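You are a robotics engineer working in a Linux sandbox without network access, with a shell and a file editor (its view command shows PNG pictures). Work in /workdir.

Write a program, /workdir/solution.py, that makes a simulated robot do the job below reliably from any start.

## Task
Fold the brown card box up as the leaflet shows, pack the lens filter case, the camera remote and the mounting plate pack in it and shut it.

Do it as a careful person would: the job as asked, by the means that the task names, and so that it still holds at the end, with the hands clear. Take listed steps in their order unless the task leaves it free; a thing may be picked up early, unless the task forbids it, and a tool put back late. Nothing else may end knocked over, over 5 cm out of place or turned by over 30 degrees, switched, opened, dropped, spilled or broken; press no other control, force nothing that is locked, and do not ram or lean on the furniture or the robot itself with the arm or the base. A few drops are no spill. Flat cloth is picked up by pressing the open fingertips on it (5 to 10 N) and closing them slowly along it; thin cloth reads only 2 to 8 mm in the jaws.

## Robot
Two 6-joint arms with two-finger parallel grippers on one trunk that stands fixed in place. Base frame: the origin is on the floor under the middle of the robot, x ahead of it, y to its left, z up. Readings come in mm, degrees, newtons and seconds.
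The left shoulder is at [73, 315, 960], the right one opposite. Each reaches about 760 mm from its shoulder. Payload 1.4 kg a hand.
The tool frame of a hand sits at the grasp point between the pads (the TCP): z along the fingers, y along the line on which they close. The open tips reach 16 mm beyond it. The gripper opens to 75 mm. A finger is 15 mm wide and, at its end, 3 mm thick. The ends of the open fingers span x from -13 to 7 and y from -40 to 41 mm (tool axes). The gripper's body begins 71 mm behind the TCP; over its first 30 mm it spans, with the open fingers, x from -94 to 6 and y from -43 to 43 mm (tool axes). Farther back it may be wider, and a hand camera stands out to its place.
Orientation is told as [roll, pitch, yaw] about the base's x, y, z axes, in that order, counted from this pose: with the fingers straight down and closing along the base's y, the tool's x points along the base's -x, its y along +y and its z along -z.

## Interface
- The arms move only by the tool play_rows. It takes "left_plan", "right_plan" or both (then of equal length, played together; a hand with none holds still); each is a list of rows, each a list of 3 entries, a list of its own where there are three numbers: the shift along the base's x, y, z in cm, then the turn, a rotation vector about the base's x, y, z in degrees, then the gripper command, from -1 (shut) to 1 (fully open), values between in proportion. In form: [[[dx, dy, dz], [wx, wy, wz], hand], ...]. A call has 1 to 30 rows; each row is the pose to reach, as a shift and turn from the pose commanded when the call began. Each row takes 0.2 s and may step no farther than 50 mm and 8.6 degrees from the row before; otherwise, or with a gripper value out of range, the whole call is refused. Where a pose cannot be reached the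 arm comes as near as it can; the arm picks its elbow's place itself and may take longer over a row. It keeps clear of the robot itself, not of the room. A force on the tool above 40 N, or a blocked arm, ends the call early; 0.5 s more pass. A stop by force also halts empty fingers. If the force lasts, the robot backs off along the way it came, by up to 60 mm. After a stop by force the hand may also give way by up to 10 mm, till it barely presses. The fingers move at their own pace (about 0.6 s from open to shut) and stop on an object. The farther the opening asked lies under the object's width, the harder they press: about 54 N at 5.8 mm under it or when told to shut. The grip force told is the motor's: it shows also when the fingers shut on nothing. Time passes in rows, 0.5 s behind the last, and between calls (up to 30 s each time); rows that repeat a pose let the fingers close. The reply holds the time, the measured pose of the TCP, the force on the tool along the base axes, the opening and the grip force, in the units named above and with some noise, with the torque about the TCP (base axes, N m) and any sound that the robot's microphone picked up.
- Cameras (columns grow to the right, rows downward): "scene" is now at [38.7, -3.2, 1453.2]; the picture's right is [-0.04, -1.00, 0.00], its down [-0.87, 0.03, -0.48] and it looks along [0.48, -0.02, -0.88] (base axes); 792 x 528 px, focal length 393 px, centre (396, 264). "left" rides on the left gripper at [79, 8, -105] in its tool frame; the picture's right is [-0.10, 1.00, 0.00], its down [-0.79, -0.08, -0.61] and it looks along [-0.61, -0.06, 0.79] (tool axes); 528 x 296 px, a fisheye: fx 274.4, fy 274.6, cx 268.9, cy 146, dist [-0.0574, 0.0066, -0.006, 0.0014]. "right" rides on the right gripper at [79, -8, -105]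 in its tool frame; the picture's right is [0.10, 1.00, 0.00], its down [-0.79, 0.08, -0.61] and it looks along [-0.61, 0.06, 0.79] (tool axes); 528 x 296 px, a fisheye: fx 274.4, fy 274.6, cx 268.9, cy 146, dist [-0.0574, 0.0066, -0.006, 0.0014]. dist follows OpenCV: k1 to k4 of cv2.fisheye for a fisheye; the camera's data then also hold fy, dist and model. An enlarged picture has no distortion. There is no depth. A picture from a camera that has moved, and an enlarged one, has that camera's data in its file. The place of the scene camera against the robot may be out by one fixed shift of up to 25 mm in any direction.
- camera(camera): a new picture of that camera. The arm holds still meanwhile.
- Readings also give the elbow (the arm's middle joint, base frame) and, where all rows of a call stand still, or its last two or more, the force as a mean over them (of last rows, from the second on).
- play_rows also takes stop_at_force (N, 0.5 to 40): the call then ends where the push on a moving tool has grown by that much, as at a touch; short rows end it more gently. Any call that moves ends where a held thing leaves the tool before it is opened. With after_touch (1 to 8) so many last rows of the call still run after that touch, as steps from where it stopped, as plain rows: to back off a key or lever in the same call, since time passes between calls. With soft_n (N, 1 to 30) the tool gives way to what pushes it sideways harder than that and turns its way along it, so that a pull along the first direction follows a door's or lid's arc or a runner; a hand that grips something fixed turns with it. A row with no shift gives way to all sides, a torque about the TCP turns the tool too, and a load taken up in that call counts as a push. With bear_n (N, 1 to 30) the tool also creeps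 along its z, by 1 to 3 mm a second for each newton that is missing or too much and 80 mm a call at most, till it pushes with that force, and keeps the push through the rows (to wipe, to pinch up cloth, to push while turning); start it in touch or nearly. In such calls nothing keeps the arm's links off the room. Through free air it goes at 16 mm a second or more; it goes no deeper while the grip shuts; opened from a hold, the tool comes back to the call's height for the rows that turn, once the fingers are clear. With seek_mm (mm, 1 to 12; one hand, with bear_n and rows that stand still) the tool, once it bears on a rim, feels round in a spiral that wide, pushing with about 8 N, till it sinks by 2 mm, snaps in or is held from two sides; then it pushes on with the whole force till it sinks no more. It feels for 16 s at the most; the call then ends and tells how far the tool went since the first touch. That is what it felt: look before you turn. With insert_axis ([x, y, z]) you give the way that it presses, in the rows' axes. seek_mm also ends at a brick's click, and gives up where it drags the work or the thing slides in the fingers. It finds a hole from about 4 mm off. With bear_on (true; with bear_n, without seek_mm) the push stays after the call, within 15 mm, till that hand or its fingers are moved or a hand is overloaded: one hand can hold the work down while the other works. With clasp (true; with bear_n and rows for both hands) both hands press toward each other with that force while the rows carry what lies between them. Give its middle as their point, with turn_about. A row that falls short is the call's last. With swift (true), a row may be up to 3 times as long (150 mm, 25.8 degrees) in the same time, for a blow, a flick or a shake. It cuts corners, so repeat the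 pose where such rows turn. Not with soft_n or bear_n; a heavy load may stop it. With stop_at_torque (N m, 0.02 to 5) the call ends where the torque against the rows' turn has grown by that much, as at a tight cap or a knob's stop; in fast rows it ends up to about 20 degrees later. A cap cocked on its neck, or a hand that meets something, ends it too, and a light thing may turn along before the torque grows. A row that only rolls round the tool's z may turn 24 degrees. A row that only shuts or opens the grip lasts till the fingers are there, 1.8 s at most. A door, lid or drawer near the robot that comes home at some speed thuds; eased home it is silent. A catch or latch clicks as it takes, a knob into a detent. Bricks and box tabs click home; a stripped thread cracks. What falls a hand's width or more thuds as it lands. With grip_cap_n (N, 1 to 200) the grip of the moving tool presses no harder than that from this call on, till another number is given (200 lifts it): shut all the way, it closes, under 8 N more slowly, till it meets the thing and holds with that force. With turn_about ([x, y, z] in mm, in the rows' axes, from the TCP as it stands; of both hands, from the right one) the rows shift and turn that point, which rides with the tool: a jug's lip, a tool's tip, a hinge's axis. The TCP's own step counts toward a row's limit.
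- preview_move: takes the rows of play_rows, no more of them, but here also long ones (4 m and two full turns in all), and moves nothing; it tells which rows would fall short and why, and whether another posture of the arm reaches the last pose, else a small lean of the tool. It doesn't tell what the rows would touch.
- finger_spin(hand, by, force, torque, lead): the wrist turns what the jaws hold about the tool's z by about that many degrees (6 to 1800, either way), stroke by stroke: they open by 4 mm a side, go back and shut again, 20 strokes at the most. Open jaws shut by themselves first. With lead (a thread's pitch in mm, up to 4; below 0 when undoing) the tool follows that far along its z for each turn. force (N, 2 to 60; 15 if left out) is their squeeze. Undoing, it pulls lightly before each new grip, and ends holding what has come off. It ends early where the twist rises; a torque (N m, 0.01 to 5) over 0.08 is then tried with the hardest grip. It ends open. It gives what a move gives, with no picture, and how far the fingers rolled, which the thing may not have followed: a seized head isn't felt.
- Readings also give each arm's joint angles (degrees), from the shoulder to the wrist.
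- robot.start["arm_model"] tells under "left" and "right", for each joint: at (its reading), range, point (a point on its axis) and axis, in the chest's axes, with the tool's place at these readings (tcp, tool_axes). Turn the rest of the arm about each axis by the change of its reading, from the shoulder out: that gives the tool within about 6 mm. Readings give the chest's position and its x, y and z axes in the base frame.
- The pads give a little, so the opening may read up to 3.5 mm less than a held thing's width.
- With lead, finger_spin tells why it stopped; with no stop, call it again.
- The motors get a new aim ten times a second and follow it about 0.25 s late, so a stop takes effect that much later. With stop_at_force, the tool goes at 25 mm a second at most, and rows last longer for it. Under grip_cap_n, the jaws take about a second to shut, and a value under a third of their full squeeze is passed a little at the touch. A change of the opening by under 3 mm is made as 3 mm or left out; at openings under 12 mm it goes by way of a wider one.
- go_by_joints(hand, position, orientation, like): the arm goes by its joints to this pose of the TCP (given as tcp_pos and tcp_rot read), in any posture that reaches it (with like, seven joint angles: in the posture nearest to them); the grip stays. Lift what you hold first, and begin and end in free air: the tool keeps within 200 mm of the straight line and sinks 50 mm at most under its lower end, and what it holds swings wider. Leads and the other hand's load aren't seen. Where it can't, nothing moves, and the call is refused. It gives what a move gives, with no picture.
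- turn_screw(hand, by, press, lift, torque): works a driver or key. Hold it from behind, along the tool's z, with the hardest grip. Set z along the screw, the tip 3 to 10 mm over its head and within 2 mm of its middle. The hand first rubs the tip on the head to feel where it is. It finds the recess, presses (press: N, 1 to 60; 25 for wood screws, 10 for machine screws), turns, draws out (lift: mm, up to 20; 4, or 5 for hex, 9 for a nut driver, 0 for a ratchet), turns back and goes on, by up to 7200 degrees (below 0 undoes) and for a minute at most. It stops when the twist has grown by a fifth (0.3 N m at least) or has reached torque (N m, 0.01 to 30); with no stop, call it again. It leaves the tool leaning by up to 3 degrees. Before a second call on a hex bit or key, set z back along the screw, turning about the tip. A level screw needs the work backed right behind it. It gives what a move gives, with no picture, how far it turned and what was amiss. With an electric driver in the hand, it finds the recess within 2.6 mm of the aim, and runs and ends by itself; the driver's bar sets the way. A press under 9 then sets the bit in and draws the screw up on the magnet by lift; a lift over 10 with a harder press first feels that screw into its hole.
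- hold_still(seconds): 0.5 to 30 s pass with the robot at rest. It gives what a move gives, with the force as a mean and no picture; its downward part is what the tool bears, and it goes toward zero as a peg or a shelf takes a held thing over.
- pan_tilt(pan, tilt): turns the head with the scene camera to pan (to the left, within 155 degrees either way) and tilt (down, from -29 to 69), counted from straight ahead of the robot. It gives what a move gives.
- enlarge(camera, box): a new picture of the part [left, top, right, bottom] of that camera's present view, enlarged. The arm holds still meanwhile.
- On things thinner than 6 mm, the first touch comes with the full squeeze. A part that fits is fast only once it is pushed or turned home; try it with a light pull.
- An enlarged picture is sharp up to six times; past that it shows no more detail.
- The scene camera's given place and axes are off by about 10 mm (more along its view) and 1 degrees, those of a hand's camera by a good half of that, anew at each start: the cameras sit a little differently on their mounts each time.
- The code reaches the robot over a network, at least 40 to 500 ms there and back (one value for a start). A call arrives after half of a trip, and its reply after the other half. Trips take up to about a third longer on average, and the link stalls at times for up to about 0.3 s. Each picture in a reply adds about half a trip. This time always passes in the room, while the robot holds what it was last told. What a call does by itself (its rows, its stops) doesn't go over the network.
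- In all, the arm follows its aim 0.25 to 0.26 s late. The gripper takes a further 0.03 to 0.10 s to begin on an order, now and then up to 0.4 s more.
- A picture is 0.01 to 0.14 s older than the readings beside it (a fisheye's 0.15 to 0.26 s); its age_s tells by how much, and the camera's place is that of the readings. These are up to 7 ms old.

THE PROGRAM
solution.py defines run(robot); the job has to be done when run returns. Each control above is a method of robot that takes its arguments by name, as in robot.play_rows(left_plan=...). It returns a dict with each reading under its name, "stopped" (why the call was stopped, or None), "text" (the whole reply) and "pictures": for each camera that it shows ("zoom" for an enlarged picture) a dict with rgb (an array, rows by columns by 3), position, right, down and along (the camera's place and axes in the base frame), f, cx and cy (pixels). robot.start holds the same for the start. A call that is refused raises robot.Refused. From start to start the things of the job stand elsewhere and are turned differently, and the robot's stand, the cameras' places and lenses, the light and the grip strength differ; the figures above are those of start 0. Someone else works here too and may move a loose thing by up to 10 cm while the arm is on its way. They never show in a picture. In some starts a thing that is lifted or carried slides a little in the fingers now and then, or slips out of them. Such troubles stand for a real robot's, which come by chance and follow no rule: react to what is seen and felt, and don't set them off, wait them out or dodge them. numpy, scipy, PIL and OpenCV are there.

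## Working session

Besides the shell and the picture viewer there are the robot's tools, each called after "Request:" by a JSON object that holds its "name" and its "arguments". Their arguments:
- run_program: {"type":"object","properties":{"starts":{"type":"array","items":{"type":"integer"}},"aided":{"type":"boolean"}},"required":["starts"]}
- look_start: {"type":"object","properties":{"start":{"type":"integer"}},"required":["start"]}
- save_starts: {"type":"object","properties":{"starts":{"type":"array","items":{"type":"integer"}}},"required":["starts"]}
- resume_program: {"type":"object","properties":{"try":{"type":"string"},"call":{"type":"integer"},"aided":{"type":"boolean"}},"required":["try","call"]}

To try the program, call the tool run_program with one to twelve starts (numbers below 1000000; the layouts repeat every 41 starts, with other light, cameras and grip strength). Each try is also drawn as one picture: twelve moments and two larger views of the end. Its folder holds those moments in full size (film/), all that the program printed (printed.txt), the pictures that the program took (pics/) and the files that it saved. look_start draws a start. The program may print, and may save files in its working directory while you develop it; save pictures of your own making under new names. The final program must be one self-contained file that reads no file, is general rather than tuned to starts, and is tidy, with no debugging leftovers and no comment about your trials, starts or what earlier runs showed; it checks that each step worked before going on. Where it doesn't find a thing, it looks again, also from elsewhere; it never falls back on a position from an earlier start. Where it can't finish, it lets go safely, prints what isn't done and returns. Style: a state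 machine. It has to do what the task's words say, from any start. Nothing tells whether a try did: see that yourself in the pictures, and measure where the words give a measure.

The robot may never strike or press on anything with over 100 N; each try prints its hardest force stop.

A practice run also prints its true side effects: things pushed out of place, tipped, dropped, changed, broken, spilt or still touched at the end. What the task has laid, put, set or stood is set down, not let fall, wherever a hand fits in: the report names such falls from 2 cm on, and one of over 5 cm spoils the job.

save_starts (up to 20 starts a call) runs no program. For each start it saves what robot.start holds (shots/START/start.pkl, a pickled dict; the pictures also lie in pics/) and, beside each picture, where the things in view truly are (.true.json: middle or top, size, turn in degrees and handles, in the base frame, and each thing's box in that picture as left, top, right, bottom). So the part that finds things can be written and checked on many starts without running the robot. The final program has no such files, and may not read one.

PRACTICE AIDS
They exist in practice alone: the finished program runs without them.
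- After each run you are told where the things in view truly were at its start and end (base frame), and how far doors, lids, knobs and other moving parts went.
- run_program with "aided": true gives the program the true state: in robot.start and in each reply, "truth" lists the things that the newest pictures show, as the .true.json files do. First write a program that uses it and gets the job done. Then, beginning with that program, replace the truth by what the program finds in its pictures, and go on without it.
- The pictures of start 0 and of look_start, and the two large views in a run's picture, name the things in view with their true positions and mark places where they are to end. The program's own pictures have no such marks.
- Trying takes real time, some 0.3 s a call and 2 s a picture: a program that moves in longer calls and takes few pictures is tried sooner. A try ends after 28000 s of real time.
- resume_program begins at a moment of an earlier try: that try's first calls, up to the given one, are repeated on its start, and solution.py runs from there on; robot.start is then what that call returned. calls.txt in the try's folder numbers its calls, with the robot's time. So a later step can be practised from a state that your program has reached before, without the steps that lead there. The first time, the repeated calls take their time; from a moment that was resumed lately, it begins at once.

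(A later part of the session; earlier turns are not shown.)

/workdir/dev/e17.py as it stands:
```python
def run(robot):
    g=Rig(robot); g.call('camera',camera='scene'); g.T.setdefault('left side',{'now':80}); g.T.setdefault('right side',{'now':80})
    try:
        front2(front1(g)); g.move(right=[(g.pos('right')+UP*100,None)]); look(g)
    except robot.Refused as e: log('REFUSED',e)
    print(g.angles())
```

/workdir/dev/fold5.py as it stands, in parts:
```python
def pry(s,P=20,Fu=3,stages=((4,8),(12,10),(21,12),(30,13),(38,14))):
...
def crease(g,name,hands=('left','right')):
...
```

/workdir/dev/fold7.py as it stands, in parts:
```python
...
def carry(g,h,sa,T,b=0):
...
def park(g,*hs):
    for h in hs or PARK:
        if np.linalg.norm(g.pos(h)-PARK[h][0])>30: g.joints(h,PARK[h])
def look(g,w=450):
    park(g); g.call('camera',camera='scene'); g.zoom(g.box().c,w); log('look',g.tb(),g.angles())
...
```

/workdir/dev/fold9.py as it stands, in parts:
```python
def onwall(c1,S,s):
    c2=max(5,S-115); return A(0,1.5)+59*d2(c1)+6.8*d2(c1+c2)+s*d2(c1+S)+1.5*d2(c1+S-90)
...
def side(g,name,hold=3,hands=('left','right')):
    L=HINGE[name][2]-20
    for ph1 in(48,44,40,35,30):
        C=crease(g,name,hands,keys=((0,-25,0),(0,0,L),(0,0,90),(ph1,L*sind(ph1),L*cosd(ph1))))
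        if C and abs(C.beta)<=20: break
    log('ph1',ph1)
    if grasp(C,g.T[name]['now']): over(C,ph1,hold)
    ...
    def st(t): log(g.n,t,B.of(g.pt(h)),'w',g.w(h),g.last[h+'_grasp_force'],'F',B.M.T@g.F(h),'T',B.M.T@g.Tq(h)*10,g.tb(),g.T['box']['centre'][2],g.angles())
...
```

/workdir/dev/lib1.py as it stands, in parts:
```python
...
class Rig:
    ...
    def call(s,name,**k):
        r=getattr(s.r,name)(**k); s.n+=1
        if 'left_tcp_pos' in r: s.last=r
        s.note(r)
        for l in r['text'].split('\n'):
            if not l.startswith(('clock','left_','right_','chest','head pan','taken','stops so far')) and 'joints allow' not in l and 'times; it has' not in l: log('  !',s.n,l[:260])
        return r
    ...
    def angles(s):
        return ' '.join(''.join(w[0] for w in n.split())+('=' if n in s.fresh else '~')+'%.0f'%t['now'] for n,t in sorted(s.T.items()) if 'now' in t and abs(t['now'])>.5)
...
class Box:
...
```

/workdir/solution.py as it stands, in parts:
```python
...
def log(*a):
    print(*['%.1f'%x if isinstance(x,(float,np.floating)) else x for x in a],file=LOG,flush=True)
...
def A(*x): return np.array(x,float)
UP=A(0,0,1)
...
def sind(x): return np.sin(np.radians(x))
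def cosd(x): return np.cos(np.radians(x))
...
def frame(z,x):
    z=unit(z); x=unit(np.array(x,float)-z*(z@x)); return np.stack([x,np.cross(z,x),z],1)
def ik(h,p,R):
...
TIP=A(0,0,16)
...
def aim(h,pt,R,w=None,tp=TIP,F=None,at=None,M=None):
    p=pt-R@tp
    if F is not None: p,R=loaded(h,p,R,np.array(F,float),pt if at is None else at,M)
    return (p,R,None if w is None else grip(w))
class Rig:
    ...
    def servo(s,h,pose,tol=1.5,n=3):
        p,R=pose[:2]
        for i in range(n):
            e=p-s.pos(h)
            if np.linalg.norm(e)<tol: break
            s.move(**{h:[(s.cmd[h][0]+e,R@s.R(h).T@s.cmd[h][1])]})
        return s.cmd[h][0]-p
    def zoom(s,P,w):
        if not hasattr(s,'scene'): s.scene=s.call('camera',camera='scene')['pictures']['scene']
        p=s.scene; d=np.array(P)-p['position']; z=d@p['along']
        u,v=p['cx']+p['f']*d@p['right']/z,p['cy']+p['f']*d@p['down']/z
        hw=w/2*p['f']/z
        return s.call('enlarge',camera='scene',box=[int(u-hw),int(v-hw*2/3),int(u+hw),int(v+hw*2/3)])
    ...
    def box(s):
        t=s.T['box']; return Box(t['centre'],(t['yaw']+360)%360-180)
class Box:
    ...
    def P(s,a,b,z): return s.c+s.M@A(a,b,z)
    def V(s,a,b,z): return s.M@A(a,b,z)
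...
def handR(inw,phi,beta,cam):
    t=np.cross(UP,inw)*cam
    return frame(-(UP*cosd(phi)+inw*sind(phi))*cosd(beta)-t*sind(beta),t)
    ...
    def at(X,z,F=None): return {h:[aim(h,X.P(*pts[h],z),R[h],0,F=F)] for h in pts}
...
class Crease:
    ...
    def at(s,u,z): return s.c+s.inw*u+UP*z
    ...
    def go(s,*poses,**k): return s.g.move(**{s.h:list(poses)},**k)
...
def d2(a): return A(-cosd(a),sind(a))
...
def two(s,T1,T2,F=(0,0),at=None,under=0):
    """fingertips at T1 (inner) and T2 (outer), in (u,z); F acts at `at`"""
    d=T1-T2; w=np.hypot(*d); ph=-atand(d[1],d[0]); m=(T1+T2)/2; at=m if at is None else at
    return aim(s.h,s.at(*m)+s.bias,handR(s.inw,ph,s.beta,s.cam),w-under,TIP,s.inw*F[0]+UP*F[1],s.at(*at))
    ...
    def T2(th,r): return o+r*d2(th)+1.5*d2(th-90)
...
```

```bash
cd /workdir && tools/R | sed 's/lbe=8. //;s/rbe=8. //'
```

```text
runs/052_start14
hold right 315 [ -9.5 -11.2  10.4] [-1.2 -2.2 21.5]
7 start [-118.4   -0.6   43.2] [-118.4   -0.6   43.2] phi -39.8 w 0.0 gf 40.1 F [-1.   1.5 -0.2] T 0.02 [388.0, 196.0] y11 t0 fw=33 iw=1 lfe=87 ls=80 rfe=86 rs=74 wt=1
8 up [ 2.3 -2.4 96.1] [ 2.3 -2.4 96.1] phi -40.9 w 0.0 gf 40.4 F [-2.6  1.6 -0.4] T 0.04 [388.0, 196.0] y11 t0 fw=90 iw=4 lfe=91 ls=80 rfe=91 rs=74 wt=4
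9 S40 [32.1 -0.5 94.8] [32.1 -0.5 94.8] phi -24.1 w 0.0 gf 40.3 F [-2.7 -1.9  2.2] T -0.05 [388.0, 196.0] y11 t0 fw=94 iw=13 lfe=120 ls=79 rfe=106 rs=74 wt=23
10 S70 [42.6 -0.2 83.8] [-18.1  -0.2  71.3] phi -11.6 w 61.9 gf 0.0 F [-0.3  0.8  5.1] T -0.15 [388.0, 196.0] y11 t0 fw=96 iw=13 lfe=118 ls=76 rfe=112 rs=73 wt=41
11 S90 [45.8 -0.6 68. ] [-10.3  -0.8  48.9] phi -18.8 w 59.2 gf 1.5 F [-0.5 -1.  12. ] T -0.39 [388.0, 196.0] y11 t0 fw=96 iw=29 lfe=118 ls=76 rfe=119 rs=76 wt=42
14 press [43.9 -1.  60.9] [-8.3 -1.1 36.8] phi -24.8 w 57.5 gf 4.4 F [-0.3  0.9 17.8] T -0.63 [388.0, 197.0] y11 t0 fw=96 iw=45 lfe=120 ls=78 rfe=120 rs=77 wt=36
15 press [45.7 -1.5 58.9] [-7.8 -1.8 38. ] phi -21.3 w 57.5 gf 3.6 F [-1.7  1.  19.1] T -0.76 [388.0, 197.0] y11 t0 fw=95 iw=49 lfe=121 ls=79 rfe=121 rs=79 wt=36
16 press [45.3 -1.3 57.5] [-8.7 -1.5 38.5] phi -19.4 w 57.3 gf 3.0 F [-1.4 -0.8 19.8] T -0.77 [388.0, 197.0] y11 t0 fw=95 iw=51 lfe=122 ls=80 rfe=122 rs=80 wt=36
17 press [45.  -1.2 56.6] [-9.6 -1.5 39. ] phi -17.9 w 57.3 gf 2.8 F [-2.9 -0.6 21.2] T -0.76 [388.0, 197.0] y11 t0 fw=94 iw=52 lfe=122 ls=81 rfe=123 rs=81 wt=37
18 press [44.8 -1.1 56. ] [-10.   -1.5  39.2] phi -17.1 w 57.3 gf 2.8 F [-2.7  0.5 21.6] T -0.74 [388.0, 197.0] y11 t0 fw=94 iw=52 lfe=122 ls=82 rfe=123 rs=82 wt=38
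19 press [44.2 -1.1 55.8] [-10.7  -1.5  39.4] phi -16.6 w 57.3 gf 2.3 F [-2.6 -0.5 20.8] T -0.80 [388.0, 197.0] y11 t0 fw=94 iw=53 lfe=123 ls=82 rfe=123 rs=82 wt=39
20 press [44.1 -1.1 55.3] [-10.9  -1.5  39.5] phi -16.0 w 57.3 gf 2.6 F [-2.6  0.7 21.2] T -0.79 [388.0, 197.0] y11 t0 fw=93 iw=53 lfe=123 ls=83 rfe=123 rs=83 wt=40
21 press [43.9 -1.1 55. ] [-11.2  -1.5  39.3] phi -15.9 w 57.3 gf 1.8 F [-1.8  0.3 21.8] T -0.78 [388.0, 197.0] y11 t0 fw=93 iw=53 lfe=123 ls=83 rfe=124 rs=83 wt=40
22 press [43.8 -1.  54.2] [-11.5  -1.3  39.1] phi -15.3 w 57.3 gf 2.2 F [-1.7  0.1 21. ] T -0.79 [388.0, 197.0] y11 t0 fw=93 iw=53 lfe=123 ls=84 rfe=124 rs=84 wt=41
23 press [43.2 -0.9 53.8] [-12.   -1.2  39.3] phi -14.7 w 57.1 gf 2.6 F [-2.4  0.6 22.1] T -0.79 [388.0, 197.0] y11 t0 fw=92 iw=54 lfe=123 ls=85 rfe=124 rs=85 wt=42
24 down [45.4  0.5 54.6] [-2.4 -0.1 52.7] phi -2.3 w 47.9 gf 0.1 F [-6.1 -1.6 28.5] T -0.72 [388.0, 197.0] y11 t0 fw=92 iw=54 lfe=123 ls=85 rfe=124 rs=85 wt=42
26 shut [24.  -0.2 57.1] [ 0.1 -0.  55.7] phi -3.3 w 23.9 gf 53.2 F [-5.3 -0.5 29.8] T -0.67 [388.0, 196.0] y11 t0 fw=92 iw=85 lfe=118 ls=85 rfe=124 rs=86 wt=16
28 open [25.8  0.8 57.2] [-4.   0.9 55.8] phi -2.6 w 29.8 gf 0.0 F [-2.7 -1.1 28.2] T -0.44 [388.0, 196.0] y11 t0 fw=92 iw=63 lfe=121 ls=86 rfe=127 rs=87 wt=37
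look [388.0, 196.0] y11 t0 fw=54 iw=44 lbe~86 lfe=88 ls=80 rfe=88 rs=78 wt=22
212 339.2 s enlarge
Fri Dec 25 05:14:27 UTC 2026
```

```bash
cd /workdir && cat > /tmp/t1.py <<'EOF'
import os; os.chdir('/tmp')
exec(open('/workdir/solution.py').read())
for x in(280,310,340,370,400,430,460):
    o=[]
    for beta in(0,10,15,20,25,30):
        R=frame(A(-sind(beta),0,-cosd(beta)),A(-1,0,0)); q,m=ik('left',A(x,280,748)-16*R[:,2],R); o.append('%d:%.0f'%(beta,m))
    print(x,o)
EOF
python3 /tmp/t1.py; python3 - <<'EOF'
from PIL import Image
a=Image.open('/workdir/start0/pics/000_right.png').resize((1056,592)); b=Image.open('/workdir/runs/049_start14/pics/197_zoom.png')
c=Image.new('RGB',(1056+b.size[0],max(592,b.size[1]))); c.paste(a,(0,0)); c.paste(b,(1056,0)); c.save('/workdir/view/a.png')
EOF
```

```text
280 ['0:39', '10:50', '15:47', '20:41', '25:35', '30:30']
310 ['0:46', '10:49', '15:43', '20:37', '25:31', '30:24']
340 ['0:54', '10:45', '15:39', '20:32', '25:25', '30:19']
370 ['0:55', '10:41', '15:34', '20:26', '25:19', '30:12']
400 ['0:51', '10:36', '15:28', '20:20', '25:12', '30:3']
430 ['0:46', '10:30', '15:21', '20:12', '25:2', '30:-17']
460 ['0:41', '10:23', '15:13', '20:-0', '25:-13', '30:-31']
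```

View /workdir/view/a.png

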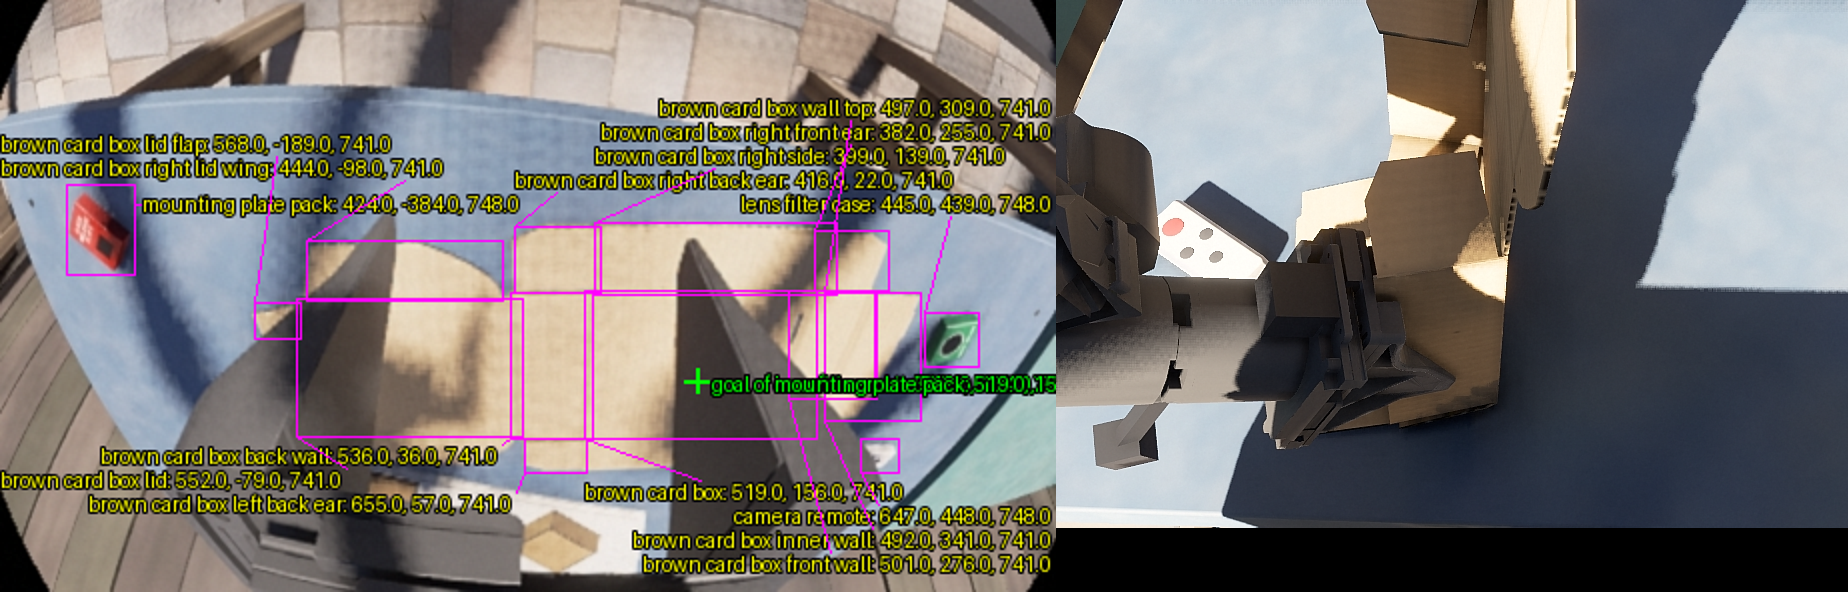

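```bash
cd /workdir && cat >> dev/fold9.py <<'EOF'
def wall(g,cam=-1,a=0):
    B=g.box(); return Crease(g,'left',B.P(a,91.6,0),B.V(0,-1,0),59,0,cam,'front wall')
def front1(g):
    B=g.box(); s=wall(g,a=-42)
    def p(T2,ph,w,F=(0,0)): return two(s,A(*T2)+w*d2(180+ph),A(*T2),F)
    s.go(p((-110,100),-30,72),p((-115,45),-68,72),p((-100,32),-68,72),hold=1,grip_cap_n=200)
    s.bias=g.servo('left',p((-100,32),-68,72),n=1); s.st('start')
    ps=[p((-50,32),-68,72,(2,0)),p((-20,32),-68,72,(2.5,0)),p((-2.5,32),-68,72,(4,0))]
    for S in(50,65,80,90,100):
        n=-4.5*d2(S)
        ps.append(two(s,onwall(90,S,52),A(-3,34),(3,min(-2,n[1])),None))
    s.go(*ps,step=22,turn=6,hold=1); s.st('S100')
    s.go(two(s,A(48,46),A(-5,30),(0,-8),A(48,46)),two(s,A(46,36),A(-5,24),(0,-12),A(46,36)),two(s,A(44,24),A(-5,18),(0,-12),A(44,24)),step=12,hold=2); s.st('press')
    s.go(two(s,A(44,10),A(-3,10),(0,-6),A(40,8)),hold=2); s.st('down')
    s.go(*[two(s,A(u,12),A(-1.5,12),(0,-2)) for u in(36,30,24,18,14)],hold=2); s.st('narrow')
    return s
def palm(s,be,z,w,P):
    R=handR(s.inw,0,be,s.cam); t=s.at(3.4,z)+s.bias
    return aim(s.h,t,R,w,TIP,-UP*P,t+R@A(-90,0,-87))
def front2(s):
    g=s.g; B=g.box(); log(handR(s.inw,0,20,s.cam)[:,2])
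    for be in(12,18,24):
        s.go(palm(s,be,12,15,4),hold=1); s.st('lean %d'%be)
    g.zoom(B.P(0,100,30),300)
    for P in(12,20):
        s.go(palm(s,24,16,15,P),hold=2); s.st('press %d'%P)
    for w in(8,15,0):
        s.go(palm(s,24,16,w,20),hold=5); s.st('w %d'%w)
    s.go(palm(s,24,20,30,0),hold=1); s.st('open')
    s.go(palm(s,10,100,30,0))
EOF
tools/mk dev/e17.py; python3 - <<'EOF'
import os; os.chdir('/tmp')
exec(open('/workdir/solution.py').read())
print(handR(A(0,-1,0),0,20,-1)*10)
EOF
```

```text
[[-9.4  0.   3.4]
 [ 0.  10.   0. ]
 [-3.4  0.  -9.4]]
```

```bash
cd /workdir && sed -i 's/R=handR(s.inw,0,be,s.cam); t=s.at(3.4,z)/R=handR(s.inw,0,-be,s.cam); t=s.at(3.4,z)/' dev/fold9.py && tools/mk dev/e17.py
```

```text
(no output)
```

Request:
{"name": "resume_program", "arguments": {"try": "044_start14", "call": 225, "aided": true}}

```text
start 14: the program ran to its end; ended at 417 s after 24 calls; force stops 0; side effects: none; picture: runs/053_start14/film.png
truly, at the start (base frame, mm): brown card box middle [355.0, 134.0, 741.0], turned -170.0 degrees; lens filter case middle [676.0, 185.0, 748.0], turned 150.0 degrees; brown card box inside top [356.0, 132.0, 743.0], turned -170.0 degrees; camera remote middle [378.0, 469.0, 748.0], turned -31.0 degrees; mounting plate pack middle [622.0, -454.0, 748.0], turned -9.0 degrees; brown card box right back ear middle [257.0, -4.0, 741.0], turned to 0.0 degrees (shut 90.0, open 0.0); brown card box front wall middle [334.0, 253.0, 741.0], turned to -0.0 degrees (shut 90.0, open 0.0); brown card box right lid wing middle [290.0, -123.0, 741.0], turned to 0.0 degrees (shut 90.0, open 0.0); brown card box wall top middle [328.0, 285.0, 741.0], turned to -0.0 degrees (shut 90.0, open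 0.0); brown card box back wall middle [377.0, 14.0, 741.0], turned to -0.0 degrees (shut 90.0, open 0.0); brown card box inner wall middle [322.0, 317.0, 741.0], turned to -0.0 degrees (shut 90.0, open 0.0); brown card box right front ear middle [215.0, 228.0, 741.0], turned to -0.0 degrees (shut 90.0, open 0.0); brown card box lid middle [397.0, -100.0, 741.0], turned to 0.0 degrees (shut 90.0, open 0.0); brown card box left front ear middle [453.0, 271.0, 741.0], turned to -0.0 degrees (shut 90.0, open 0.0); brown card box right side middle [236.0, 112.0, 741.0], turned to 0.0 degrees (shut 90.0, open 0.0); brown card box left side middle [474.0, 155.0, 741.0], turned to 0.0 degrees (shut 90.0, open 0.0)
truly, at the end (base frame, mm): brown card box middle [407.0, 179.0, 741.0], turned -166.0 degrees; lens filter case middle [676.0, 185.0, 748.0], turned 150.0 degrees; brown card box inside top [408.0, 178.0, 743.0], turned -166.0 degrees; camera remote middle [378.0, 469.0, 748.0], turned -31.0 degrees; mounting plate pack middle [622.0, -454.0, 748.0], turned -9.0 degrees; brown card box wall top middle [385.0, 265.0, 801.0], turned to 83.8 degrees (shut 90.0, open 0.0); brown card box right front ear middle [325.0, 250.0, 772.0], turned to 89.6 degrees (shut 90.0, open 0.0); brown card box front wall middle [385.0, 268.0, 771.0], turned to 89.6 degrees (shut 90.0, open 0.0); brown card box inner wall middle [386.0, 262.0, 772.0], turned to 95.4 degrees (shut 90.0, open 0.0); brown card box left front ear middle [446.0, 281.0, 772.0], turned to 89.6 degrees (shut 90.0, open 0.0); brown card box right side middle [318.0, 157.0, 771.0], turned to 89.0 degrees (shut 90.0, open 0.0); brown card box left side middle [496.0, 202.0, 771.0], turned to 89.0 degrees (shut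 90.0, open 0.0)
truly, parts that move: brown card box right back ear turns from 90 (shut) to 0 (open) degrees: 0 at the start, 0 to 86.2 on the way, 86 at the end; brown card box front wall turns from 90 (shut) to 0 (open) degrees: -0 at the start, -0 to 91.1 on the way, 89.6 at the end; brown card box right lid wing turns from 90 (shut) to 0 (open) degrees: 0 at the start, 0 to 0 on the way, 0 at the end; brown card box wall top turns from 90 (shut) to 0 (open) degrees: -0 at the start, -0.6 to 83.9 on the way, 83.8 at the end; brown card box back wall turns from 90 (shut) to 0 (open) degrees: -0 at the start, -1.9 to 3 on the way, 0 at the end; brown card box inner wall turns from 90 (shut) to 0 (open) degrees: -0 at the start, -0 to 122.2 on the way, 95.4 at the end; brown card box right front ear turns from 90 (shut) to 0 (open) degrees: -0 at the start, -0 to 94.9 on the way, 89.6 at the end; brown card box lid turns from 90 (shut) to 0 (open) degrees: 0 at the start, -0.8 to 0.7 on the way, -0 at the end
fw=90 iw=95 lbe~86 lfe=90 ls=89 rbe~86 rfe=90 rs=89 wt=84
```

```bash
cd /workdir && tools/R | sed 's/lbe=8. //;s/rbe=8. //'
```

```text
runs/053_start14
3 start [-72.5  -0.5  98.5] [-99.3  -0.4  31.4] phi -68.2 w 72.2 gf 0.1 F [-0.1  0.7  0.1] T 0.01 [393.0, 182.0] y11 t0 fw=48 iw=38 lfe=88 ls=83 rfe=87 rs=81 wt=-1
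4 S100 [53.6  3.1 56.3] [-1.6  3.4 29.7] phi -25.8 w 61.3 gf 1.1 F [-2.4  0.2  1.9] T -0.04 [393.0, 182.0] y11 t0 fw=91 iw=87 lfe=96 ls=83 rfe=95 rs=81 wt=10
  ! 5 stopped in row 8 (left hand): the held thing left the tool; the commanded pose is now the measured one
5 press [47.2  1.6 31.1] [-1.6  1.7 23.3] phi -9.0 w 49.4 gf 3.4 F [-0.8 -0.4  0.7] T -0.10 [393.0, 182.0] y11 t0 fw=90 iw=111 lfe=91 ls=83 rfe=91 rs=83 wt=17
6 down [45.7  1.9 11.7] [-2.   2.2 11.7] phi 0.1 w 47.7 gf 6.8 F [ 0.7 -0.6  7.2] T 0.07 [393.0, 182.0] y11 t0 fw=90 iw=114 lfe=90 ls=84 rfe=90 rs=84 wt=20
7 narrow [26.4  4.1  7.2] [-10.9   3.9   8.1] phi 1.4 w 37.4 gf 40.9 F [ 0.7  0.1 -1.3] T 0.55 [392.0, 190.0] y11 t1 bw=-2 fw=90 iw=118 lfe=90 ls=85 l=-1 rfe=90 rs=85 wt=29
[ 0.3  0.1 -0.9]
8 lean 12 [15.1 -0.1  5.8] [-12.2   0.2   6.6] phi 1.8 w 27.3 gf 41.8 F [-0.1 -0.7  3.2] T 0.05 [392.0, 190.0] y10 t2 fw=90 iw=119 lfe=90 ls=86 rfe=90 rs=86 wt=41
9 lean 18 [ 6.6  0.9 16.3] [-9.6  1.5 17. ] phi 2.3 w 16.2 gf 10.6 F [-1.  -5.5 10. ] T 0.12 [394.0, 188.0] y11 t7 bw=2 fw=90 iw=122 lfe=90 ls=87 rfe=90 rs=87 wt=50
10 lean 24 [ 5.7  1.2 27.9] [-9.8  2.  28.6] phi 2.3 w 15.5 gf 6.5 F [-1.1 -6.5 16.7] T 0.08 [395.0, 188.0] y11 t10 bw=3 fw=90 iw=121 lfe=90 ls=88 l=1 rfe=90 rs=88 wt=52
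13 press 12 [ 5.4  1.5 27.2] [-9.8  2.2 27.9] phi 2.3 w 15.3 gf 6.3 F [-1.4 -3.5 20.5] T 0.09 [395.0, 188.0] y11 t10 bw=3 fw=90 iw=120 lfe=90 ls=88 l=1 rfe=90 rs=88 wt=54
  ! 14 stopped in row 3 (left hand): the held thing left the tool; the commanded pose is now the measured one
14 press 20 [ 6.1  0.3 30.6] [-8.5  1.  31.2] phi 2.4 w 14.7 gf 2.7 F [0.3 1.  2. ] T 0.02 [398.0, 187.0] y12 t9 bw=2 fw=90 iw=112 lfe=90 ls=88 l=1 rfe=90 rs=88 wt=63
15 w 8 [ 5.2 -1.4 23.2] [-4.  -1.2 23.5] phi 1.5 w 9.2 gf 21.8 F [-0.9 -2.5 28.9] T 0.21 [401.0, 184.0] y13 t9 bw=1 fw=90 iw=117 lfe=90 ls=88 l=1 rfe=90 rs=88 wt=63
16 w 15 [ 9.5 -7.  25.5] [-5.6 -6.8 25.7] phi 0.6 w 15.1 gf 0.0 F [-0.8 -2.9 28.9] T -0.02 [402.0, 184.0] y12 t0 fw=90 iw=106 lfe=90 ls=88 rfe=90 rs=88 wt=70
17 w 0 [ 8.3 -7.  25.7] [-0.7 -6.9 25.7] phi 0.0 w 9.0 gf 53.0 F [-0.3 -1.9 28.8] T 0.22 [406.0, 183.0] y14 t1 bw=-2 fw=90 iw=110 lfe=90 ls=88 l=-1 rfe=90 rs=88 wt=70
  ! 18 heard: click, click
18 open [16.8 -5.1 28.5] [-13.2  -5.   28.6] phi 0.2 w 30.0 gf 0.0 F [-0.  -0.7  9.2] T -0.08 [407.0, 179.0] y14 t0 fw=90 iw=95 lfe=90 ls=89 rfe=90 rs=89 wt=84
look [407.0, 179.0] y14 t0 fw=90 iw=95 lbe~86 lfe=90 ls=89 rbe~86 rfe=90 rs=89 wt=84
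249 417.2 s enlarge
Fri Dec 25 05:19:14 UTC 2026
```

```bash
cd /workdir && cat > dev/e19.py <<'EOF'
def run(robot):
    g=Rig(robot); g.call('camera',camera='scene')
    try:
        carry(g,'left',-1,Box((450,50),-15)); look(g,700)
        for name in('right lid wing','left lid wing','lid flap'):
            for k in range(3):
                g.call('camera',camera='scene'); r=pry(crease(g,name,('right',))); print(name,r)
                if r[1]>=14: break
            g.call('camera',camera='scene'); side(g,name,5,('right',)); park(g)
        look(g,700)
    except robot.Refused as e: log('REFUSED',e)
    print(g.angles())
EOF
tools/mk dev/e19.py
```

```text
(no output)
```

Request:
{"name": "resume_program", "arguments": {"try": "053_start14", "call": 249, "aided": true}}

```text
start 14: the program ran to its end; ended at 574 s after 107 calls; force stops 0; side effects: none; picture: runs/054_start14/film.png
truly, at the start (base frame, mm): brown card box middle [355.0, 134.0, 741.0], turned -170.0 degrees; lens filter case middle [676.0, 185.0, 748.0], turned 150.0 degrees; brown card box inside top [356.0, 132.0, 743.0], turned -170.0 degrees; camera remote middle [378.0, 469.0, 748.0], turned -31.0 degrees; mounting plate pack middle [622.0, -454.0, 748.0], turned -9.0 degrees; brown card box right back ear middle [257.0, -4.0, 741.0], turned to 0.0 degrees (shut 90.0, open 0.0); brown card box front wall middle [334.0, 253.0, 741.0], turned to -0.0 degrees (shut 90.0, open 0.0); brown card box right lid wing middle [290.0, -123.0, 741.0], turned to 0.0 degrees (shut 90.0, open 0.0); brown card box wall top middle [328.0, 285.0, 741.0], turned to -0.0 degrees (shut 90.0, open 0.0); brown card box back wall middle [377.0, 14.0, 741.0], turned to -0.0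 degrees (shut 90.0, open 0.0); brown card box inner wall middle [322.0, 317.0, 741.0], turned to -0.0 degrees (shut 90.0, open 0.0); brown card box right front ear middle [215.0, 228.0, 741.0], turned to -0.0 degrees (shut 90.0, open 0.0); brown card box lid middle [397.0, -100.0, 741.0], turned to 0.0 degrees (shut 90.0, open 0.0); brown card box left front ear middle [453.0, 271.0, 741.0], turned to -0.0 degrees (shut 90.0, open 0.0); brown card box right side middle [236.0, 112.0, 741.0], turned to 0.0 degrees (shut 90.0, open 0.0); brown card box left side middle [474.0, 155.0, 741.0], turned to 0.0 degrees (shut 90.0, open 0.0)
truly, at the end (base frame, mm): brown card box middle [491.0, 60.0, 742.0], turned 161.0 degrees; lens filter case middle [676.0, 185.0, 748.0], turned 150.0 degrees; brown card box inside top [490.0, 58.0, 743.0], turned 161.0 degrees; camera remote middle [378.0, 469.0, 748.0], turned -31.0 degrees; mounting plate pack middle [622.0, -454.0, 748.0], turned -9.0 degrees; brown card box lid flap middle [384.0, -250.0, 766.0], turned to 80.5 degrees (shut 90.0, open 0.0); brown card box right lid wing middle [327.0, -139.0, 764.0], turned to 80.6 degrees (shut 90.0, open 0.0); brown card box lid middle [414.0, -165.0, 741.0], turned to 0.0 degrees (shut 90.0, open 0.0); brown card box left lid wing middle [499.0, -198.0, 764.0], turned to 78.9 degrees (shut 90.0, open 0.0); brown card box right front ear middle [461.0, 164.0, 771.0], turned to 89.6 degrees (shut 90.0, open 0.0)
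truly, parts that move: brown card box right back ear turns from 90 (shut) to 0 (open) degrees: 0 at the start, 0 to 86.2 on the way, 85.6 at the end; brown card box front wall turns from 90 (shut) to 0 (open) degrees: -0 at the start, -0 to 91.1 on the way, 89.6 at the end; brown card box right lid wing turns from 90 (shut) to 0 (open) degrees: 0 at the start, 0 to 138.8 on the way, 80.6 at the end; brown card box wall top turns from 90 (shut) to 0 (open) degrees: -0 at the start, -0.6 to 83.9 on the way, 83.5 at the end; brown card box back wall turns from 90 (shut) to 0 (open) degrees: -0 at the start, -1.9 to 3 on the way, -0 at the end; brown card box inner wall turns from 90 (shut) to 0 (open) degrees: -0 at the start, -0 to 122.2 on the way, 95.7 at the end; brown card box right front ear turns from 90 (shut) to 0 (open) degrees: -0 at the start, -0 to 94.9 on the way, 89.6 at the end; brown card box lid turns from 90 (shut) to 0 (open) degrees: 0 at the start, -0.8 to 1.4 on the way, 0 at the end
right lid wing ('3/5/6 12/3/8 21/1/7 30/0/11 38/0/10', 13)
right lid wing ('17/5/6 26/3/8 35/0/11 44/0/9 53/0/12', 23)
left lid wing ('5/3/11 14/3/10 23/2/9 32/0/15 41/0/14', 15)
lid flap ('4/1/5 12/0/11 21/0/9 31/-1/9 39/-2/8', 14)
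fw~90 iw~96 lbe~86 lfe~90 llw=79 ls~89 lf=80 rbe~86 rfe=90 rlw=81 rs~90 wt~84
```

```bash
cd /workdir && tools/R | sed -E 's/ (lbe|rbe|lfe|rfe|fw|iw|wt|ls|rs)[=~][0-9]+//g' | grep -v -E " (r4|r12|gap|level) "
```

```text
runs/054_start14
carry (15.0, (1, 0))
carried [449.0, 61.0] y-13 t0
look [449.0, 61.0] y-13 t0 llw=1 lf=1
right lid wing right 0 -1 0 8.8 20.2 sag 16.9
22 r21 [-3.2 -1.4 -0.4] [-49.7  -1.8  13.3] phi 16.5 w 48.5 gf 7.4 F [-3.4  0.  18.4] T -0.45 [450.0, 61.0] y-13 t0 llw=1 lf=1 rlw=22
23 r30 [-2.5 -2.7 -1.8] [-45.6  -3.3  18.4] phi 25.1 w 47.7 gf 11.5 F [-3.2  0.3 18.4] T -0.44 [450.0, 61.0] y-13 t0 llw=1 lf=1 rlw=30
24 r38 [-2.3 -3.9 -3.6] [-42.   -4.6  22.4] phi 33.2 w 47.5 gf 10.0 F [-4.9 -1.1 19.7] T -0.38 [450.0, 61.0] y-13 t0 llw=1 lf=1 rlw=39
25 free [-1.1 -0.4 67.9] [-75.9  -0.6  62.8] phi -3.9 w 75.0 gf 0.0 F [ 1.8  0.7 -0.8] T 0.01 [450.0, 61.0] y-13 t0 llw=1 lf=1 rlw=14
right lid wing right 0 -1 0 8.9 20.0 sag 16.9
37 r21 [-1.7 -0.8 -0.3] [-47.   -1.3  13.3] phi 16.7 w 47.2 gf 11.0 F [-4.  -0.4 17.8] T -0.39 [450.0, 61.0] y-13 t0 llw=1 lf=1 rlw=36
38 r30 [-0.8 -1.6 -1.9] [-43.4  -2.4  17.9] phi 25.0 w 47.0 gf 9.1 F [-3.8 -2.1 20. ] T -0.42 [450.0, 61.0] y-13 t0 llw=1 lf=1 rlw=45
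39 r38 [-0.5 -2.8 -3.3] [-39.1  -3.6  22.2] phi 33.4 w 46.2 gf 12.6 F [-2.9 -0.9 17.5] T -0.25 [450.0, 61.0] y-13 t0 llw=1 lf=1 rlw=54
40 free [ 0.3  2.  68. ] [-74.5   1.9  62.9] phi -3.9 w 75.0 gf 0.0 F [ 1.4  0.2 -0.5] T 0.03 [451.0, 60.0] y-12 t0 llw=1 lf=1 rlw=24
right lid wing right -1 1 -20 8.5 12.9 sag 0
ph1 48
45 down [7.  0.4 8.7] [-57.5   0.    8.4] phi -0.2 w 64.5 gf 0.2 F [-4.5 -6.6 21.2] T -0.55 [452.0, 61.0] y-12 t0 llw=1 lf=1 rlw=24
46 shut [ 4.5  6.1 39.4] [ 2.4  6.1 39.3] phi -1.9 w 2.1 gf 53.5 F [-0.   1.1  2.2] T -0.19 [464.0, 64.0] y-13 t0 llw=1 lf=1 rlw=91
48 top [31.5  1.2 23.6] [30.   1.2 25.1] phi 46.2 w 2.1 gf 53.3 F [-0.4  1.1  2.5] T -0.02 [461.0, 62.0] y-12 t0 llw=1 l=1 lf=1 rlw=139
50 free [ 2.9 -0.4 78.7] [-26.5  -0.4  72.8] phi -11.5 w 30.0 gf 0.1 F [-0.1 -0.8 -1.7] T -0.00 [465.0, 57.0] y-14 t0 llw=1 lf=1 rlw=81
left lid wing right 0.5 1 0 12.7 27.5 sag 23.8
66 r21 [ 8.  -2.   0.2] [-39.   -2.2  16.6] phi 19.3 w 49.8 gf 9.2 F [-4.1 -0.3 20.6] T -0.69 [465.0, 58.0] y-14 t0 llw=24 lf=1 rlw=81
67 r30 [ 8.2 -2.3  1.5] [-33.6  -2.2  24.5] phi 28.9 w 47.7 gf 15.5 F [-1.8 -0.2 21.6] T -0.54 [465.0, 58.0] y-14 t0 llw=33 lf=1 rlw=81
68 r38 [ 9.4 -2.7  2.7] [-28.5  -2.4  31.4] phi 37.1 w 47.5 gf 14.5 F [-1.  -0.6 21.6] T -0.50 [465.0, 58.0] y-14 t0 llw=41 lf=1 rlw=81
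69 free [ 7.9  0.6 70.4] [-67.1   0.6  70.6] phi 0.1 w 75.0 gf 0.0 F [ 1.8  1.8 -0.3] T 0.07 [464.0, 59.0] y-15 t0 llw=15 lf=1 rlw=81
left lid wing right 0 1 0 10.9 25.3 sag 0
ph1 48
74 down [9.8 0.9 0.6] [-57.2   1.    0.4] phi -0.2 w 67.0 gf 0.0 F [1.9 1.1 5.9] T -0.15 [464.0, 59.0] y-15 t0 llw=15 lf=1 rlw=81
75 shut [-1.  -0.8 37. ] [-5.6 -0.8 37. ] phi 0.6 w 4.6 gf 16.0 F [-2.4 -1.2  5.7] T -0.18 [464.0, 61.0] y-16 t0 llw=78 lf=1 rlw=81
77 top [26.3  0.3 29.4] [24.6  0.3 31.5] phi 48.7 w 2.7 gf 6.9 F [ 2.2 -0.1  6.8] T 0.01 [470.0, 58.0] y-15 t0 llw=138 lf=1 rlw=81
79 free [-21.3  -8.8  71. ] [-50.8  -9.1  67.1] phi -7.7 w 29.8 gf 0.2 F [ 4.4  2.7 -0.8] T 0.27 [476.0, 62.0] y-17 t0 llw=80 lf=1 rlw=81
lid flap right 0 1 0 9.4 23.1 sag 14.3
91 r21 [-0.   4.6 -0.7] [-47.9   4.5  12.9] phi 15.8 w 49.8 gf 9.6 F [-4.6  2.1 20.5] T -0.57 [475.0, 58.0] y-17 t0 llw=80 lf=22 rlw=81
92 r30 [ 0.2  5.9 -1.5] [-43.2   5.9  19.2] phi 25.5 w 48.1 gf 9.9 F [-2.7  0.9 18.8] T -0.36 [475.0, 58.0] y-17 t0 llw=80 lf=32 rlw=81
93 r38 [ 0.7  7.  -2.5] [-39.    7.1  23.9] phi 33.7 w 47.7 gf 8.5 F [-3.   2.  19.7] T -0.33 [475.0, 58.0] y-17 t0 llw=79 lf=40 rlw=81
94 free [ 0.6  1.7 64.7] [-74.3   1.9  59.8] phi -3.8 w 75.0 gf 0.1 F [ 2.2 -3.3 -1. ] T 0.04 [476.0, 60.0] y-17 t0 llw=79 lf=14 rlw=81
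lid flap right 0 1 20 9.8 24.9 sag 0
ph1 48
99 down [8.  2.3 6.8] [-62.8   2.4   6.5] phi -0.3 w 70.8 gf 0.0 F [-2.6  3.  14.9] T -0.45 [476.0, 60.0] y-17 t0 llw=79 lf=14 rlw=81
100 shut [ 5.9  0.3 45.8] [ 3.8  0.2 45.8] phi -1.6 w 2.1 gf 53.1 F [-0.7  0.6  5.5] T -0.21 [479.0, 63.0] y-17 t0 llw=79 lf=88 rlw=81
102 top [39.4  6.4 25.5] [38.   6.4 27. ] phi 46.6 w 2.1 gf 53.1 F [-1.7  1.1  3.8] T -0.03 [483.0, 62.0] y-18 t0 llw=79 lf=138 rlw=81
104 free [ 3.8  1.9 83.6] [-25.7   2.   77.7] phi -11.3 w 30.0 gf 0.0 F [-0.  -0.5 -0.9] T 0.02 [491.0, 60.0] y-19 t0 llw=79 lf=80 rlw=81
look [491.0, 60.0] y-19 t0 llw=79 lf=80 rlw=81
356 574.0 s enlarge
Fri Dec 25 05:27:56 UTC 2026
```

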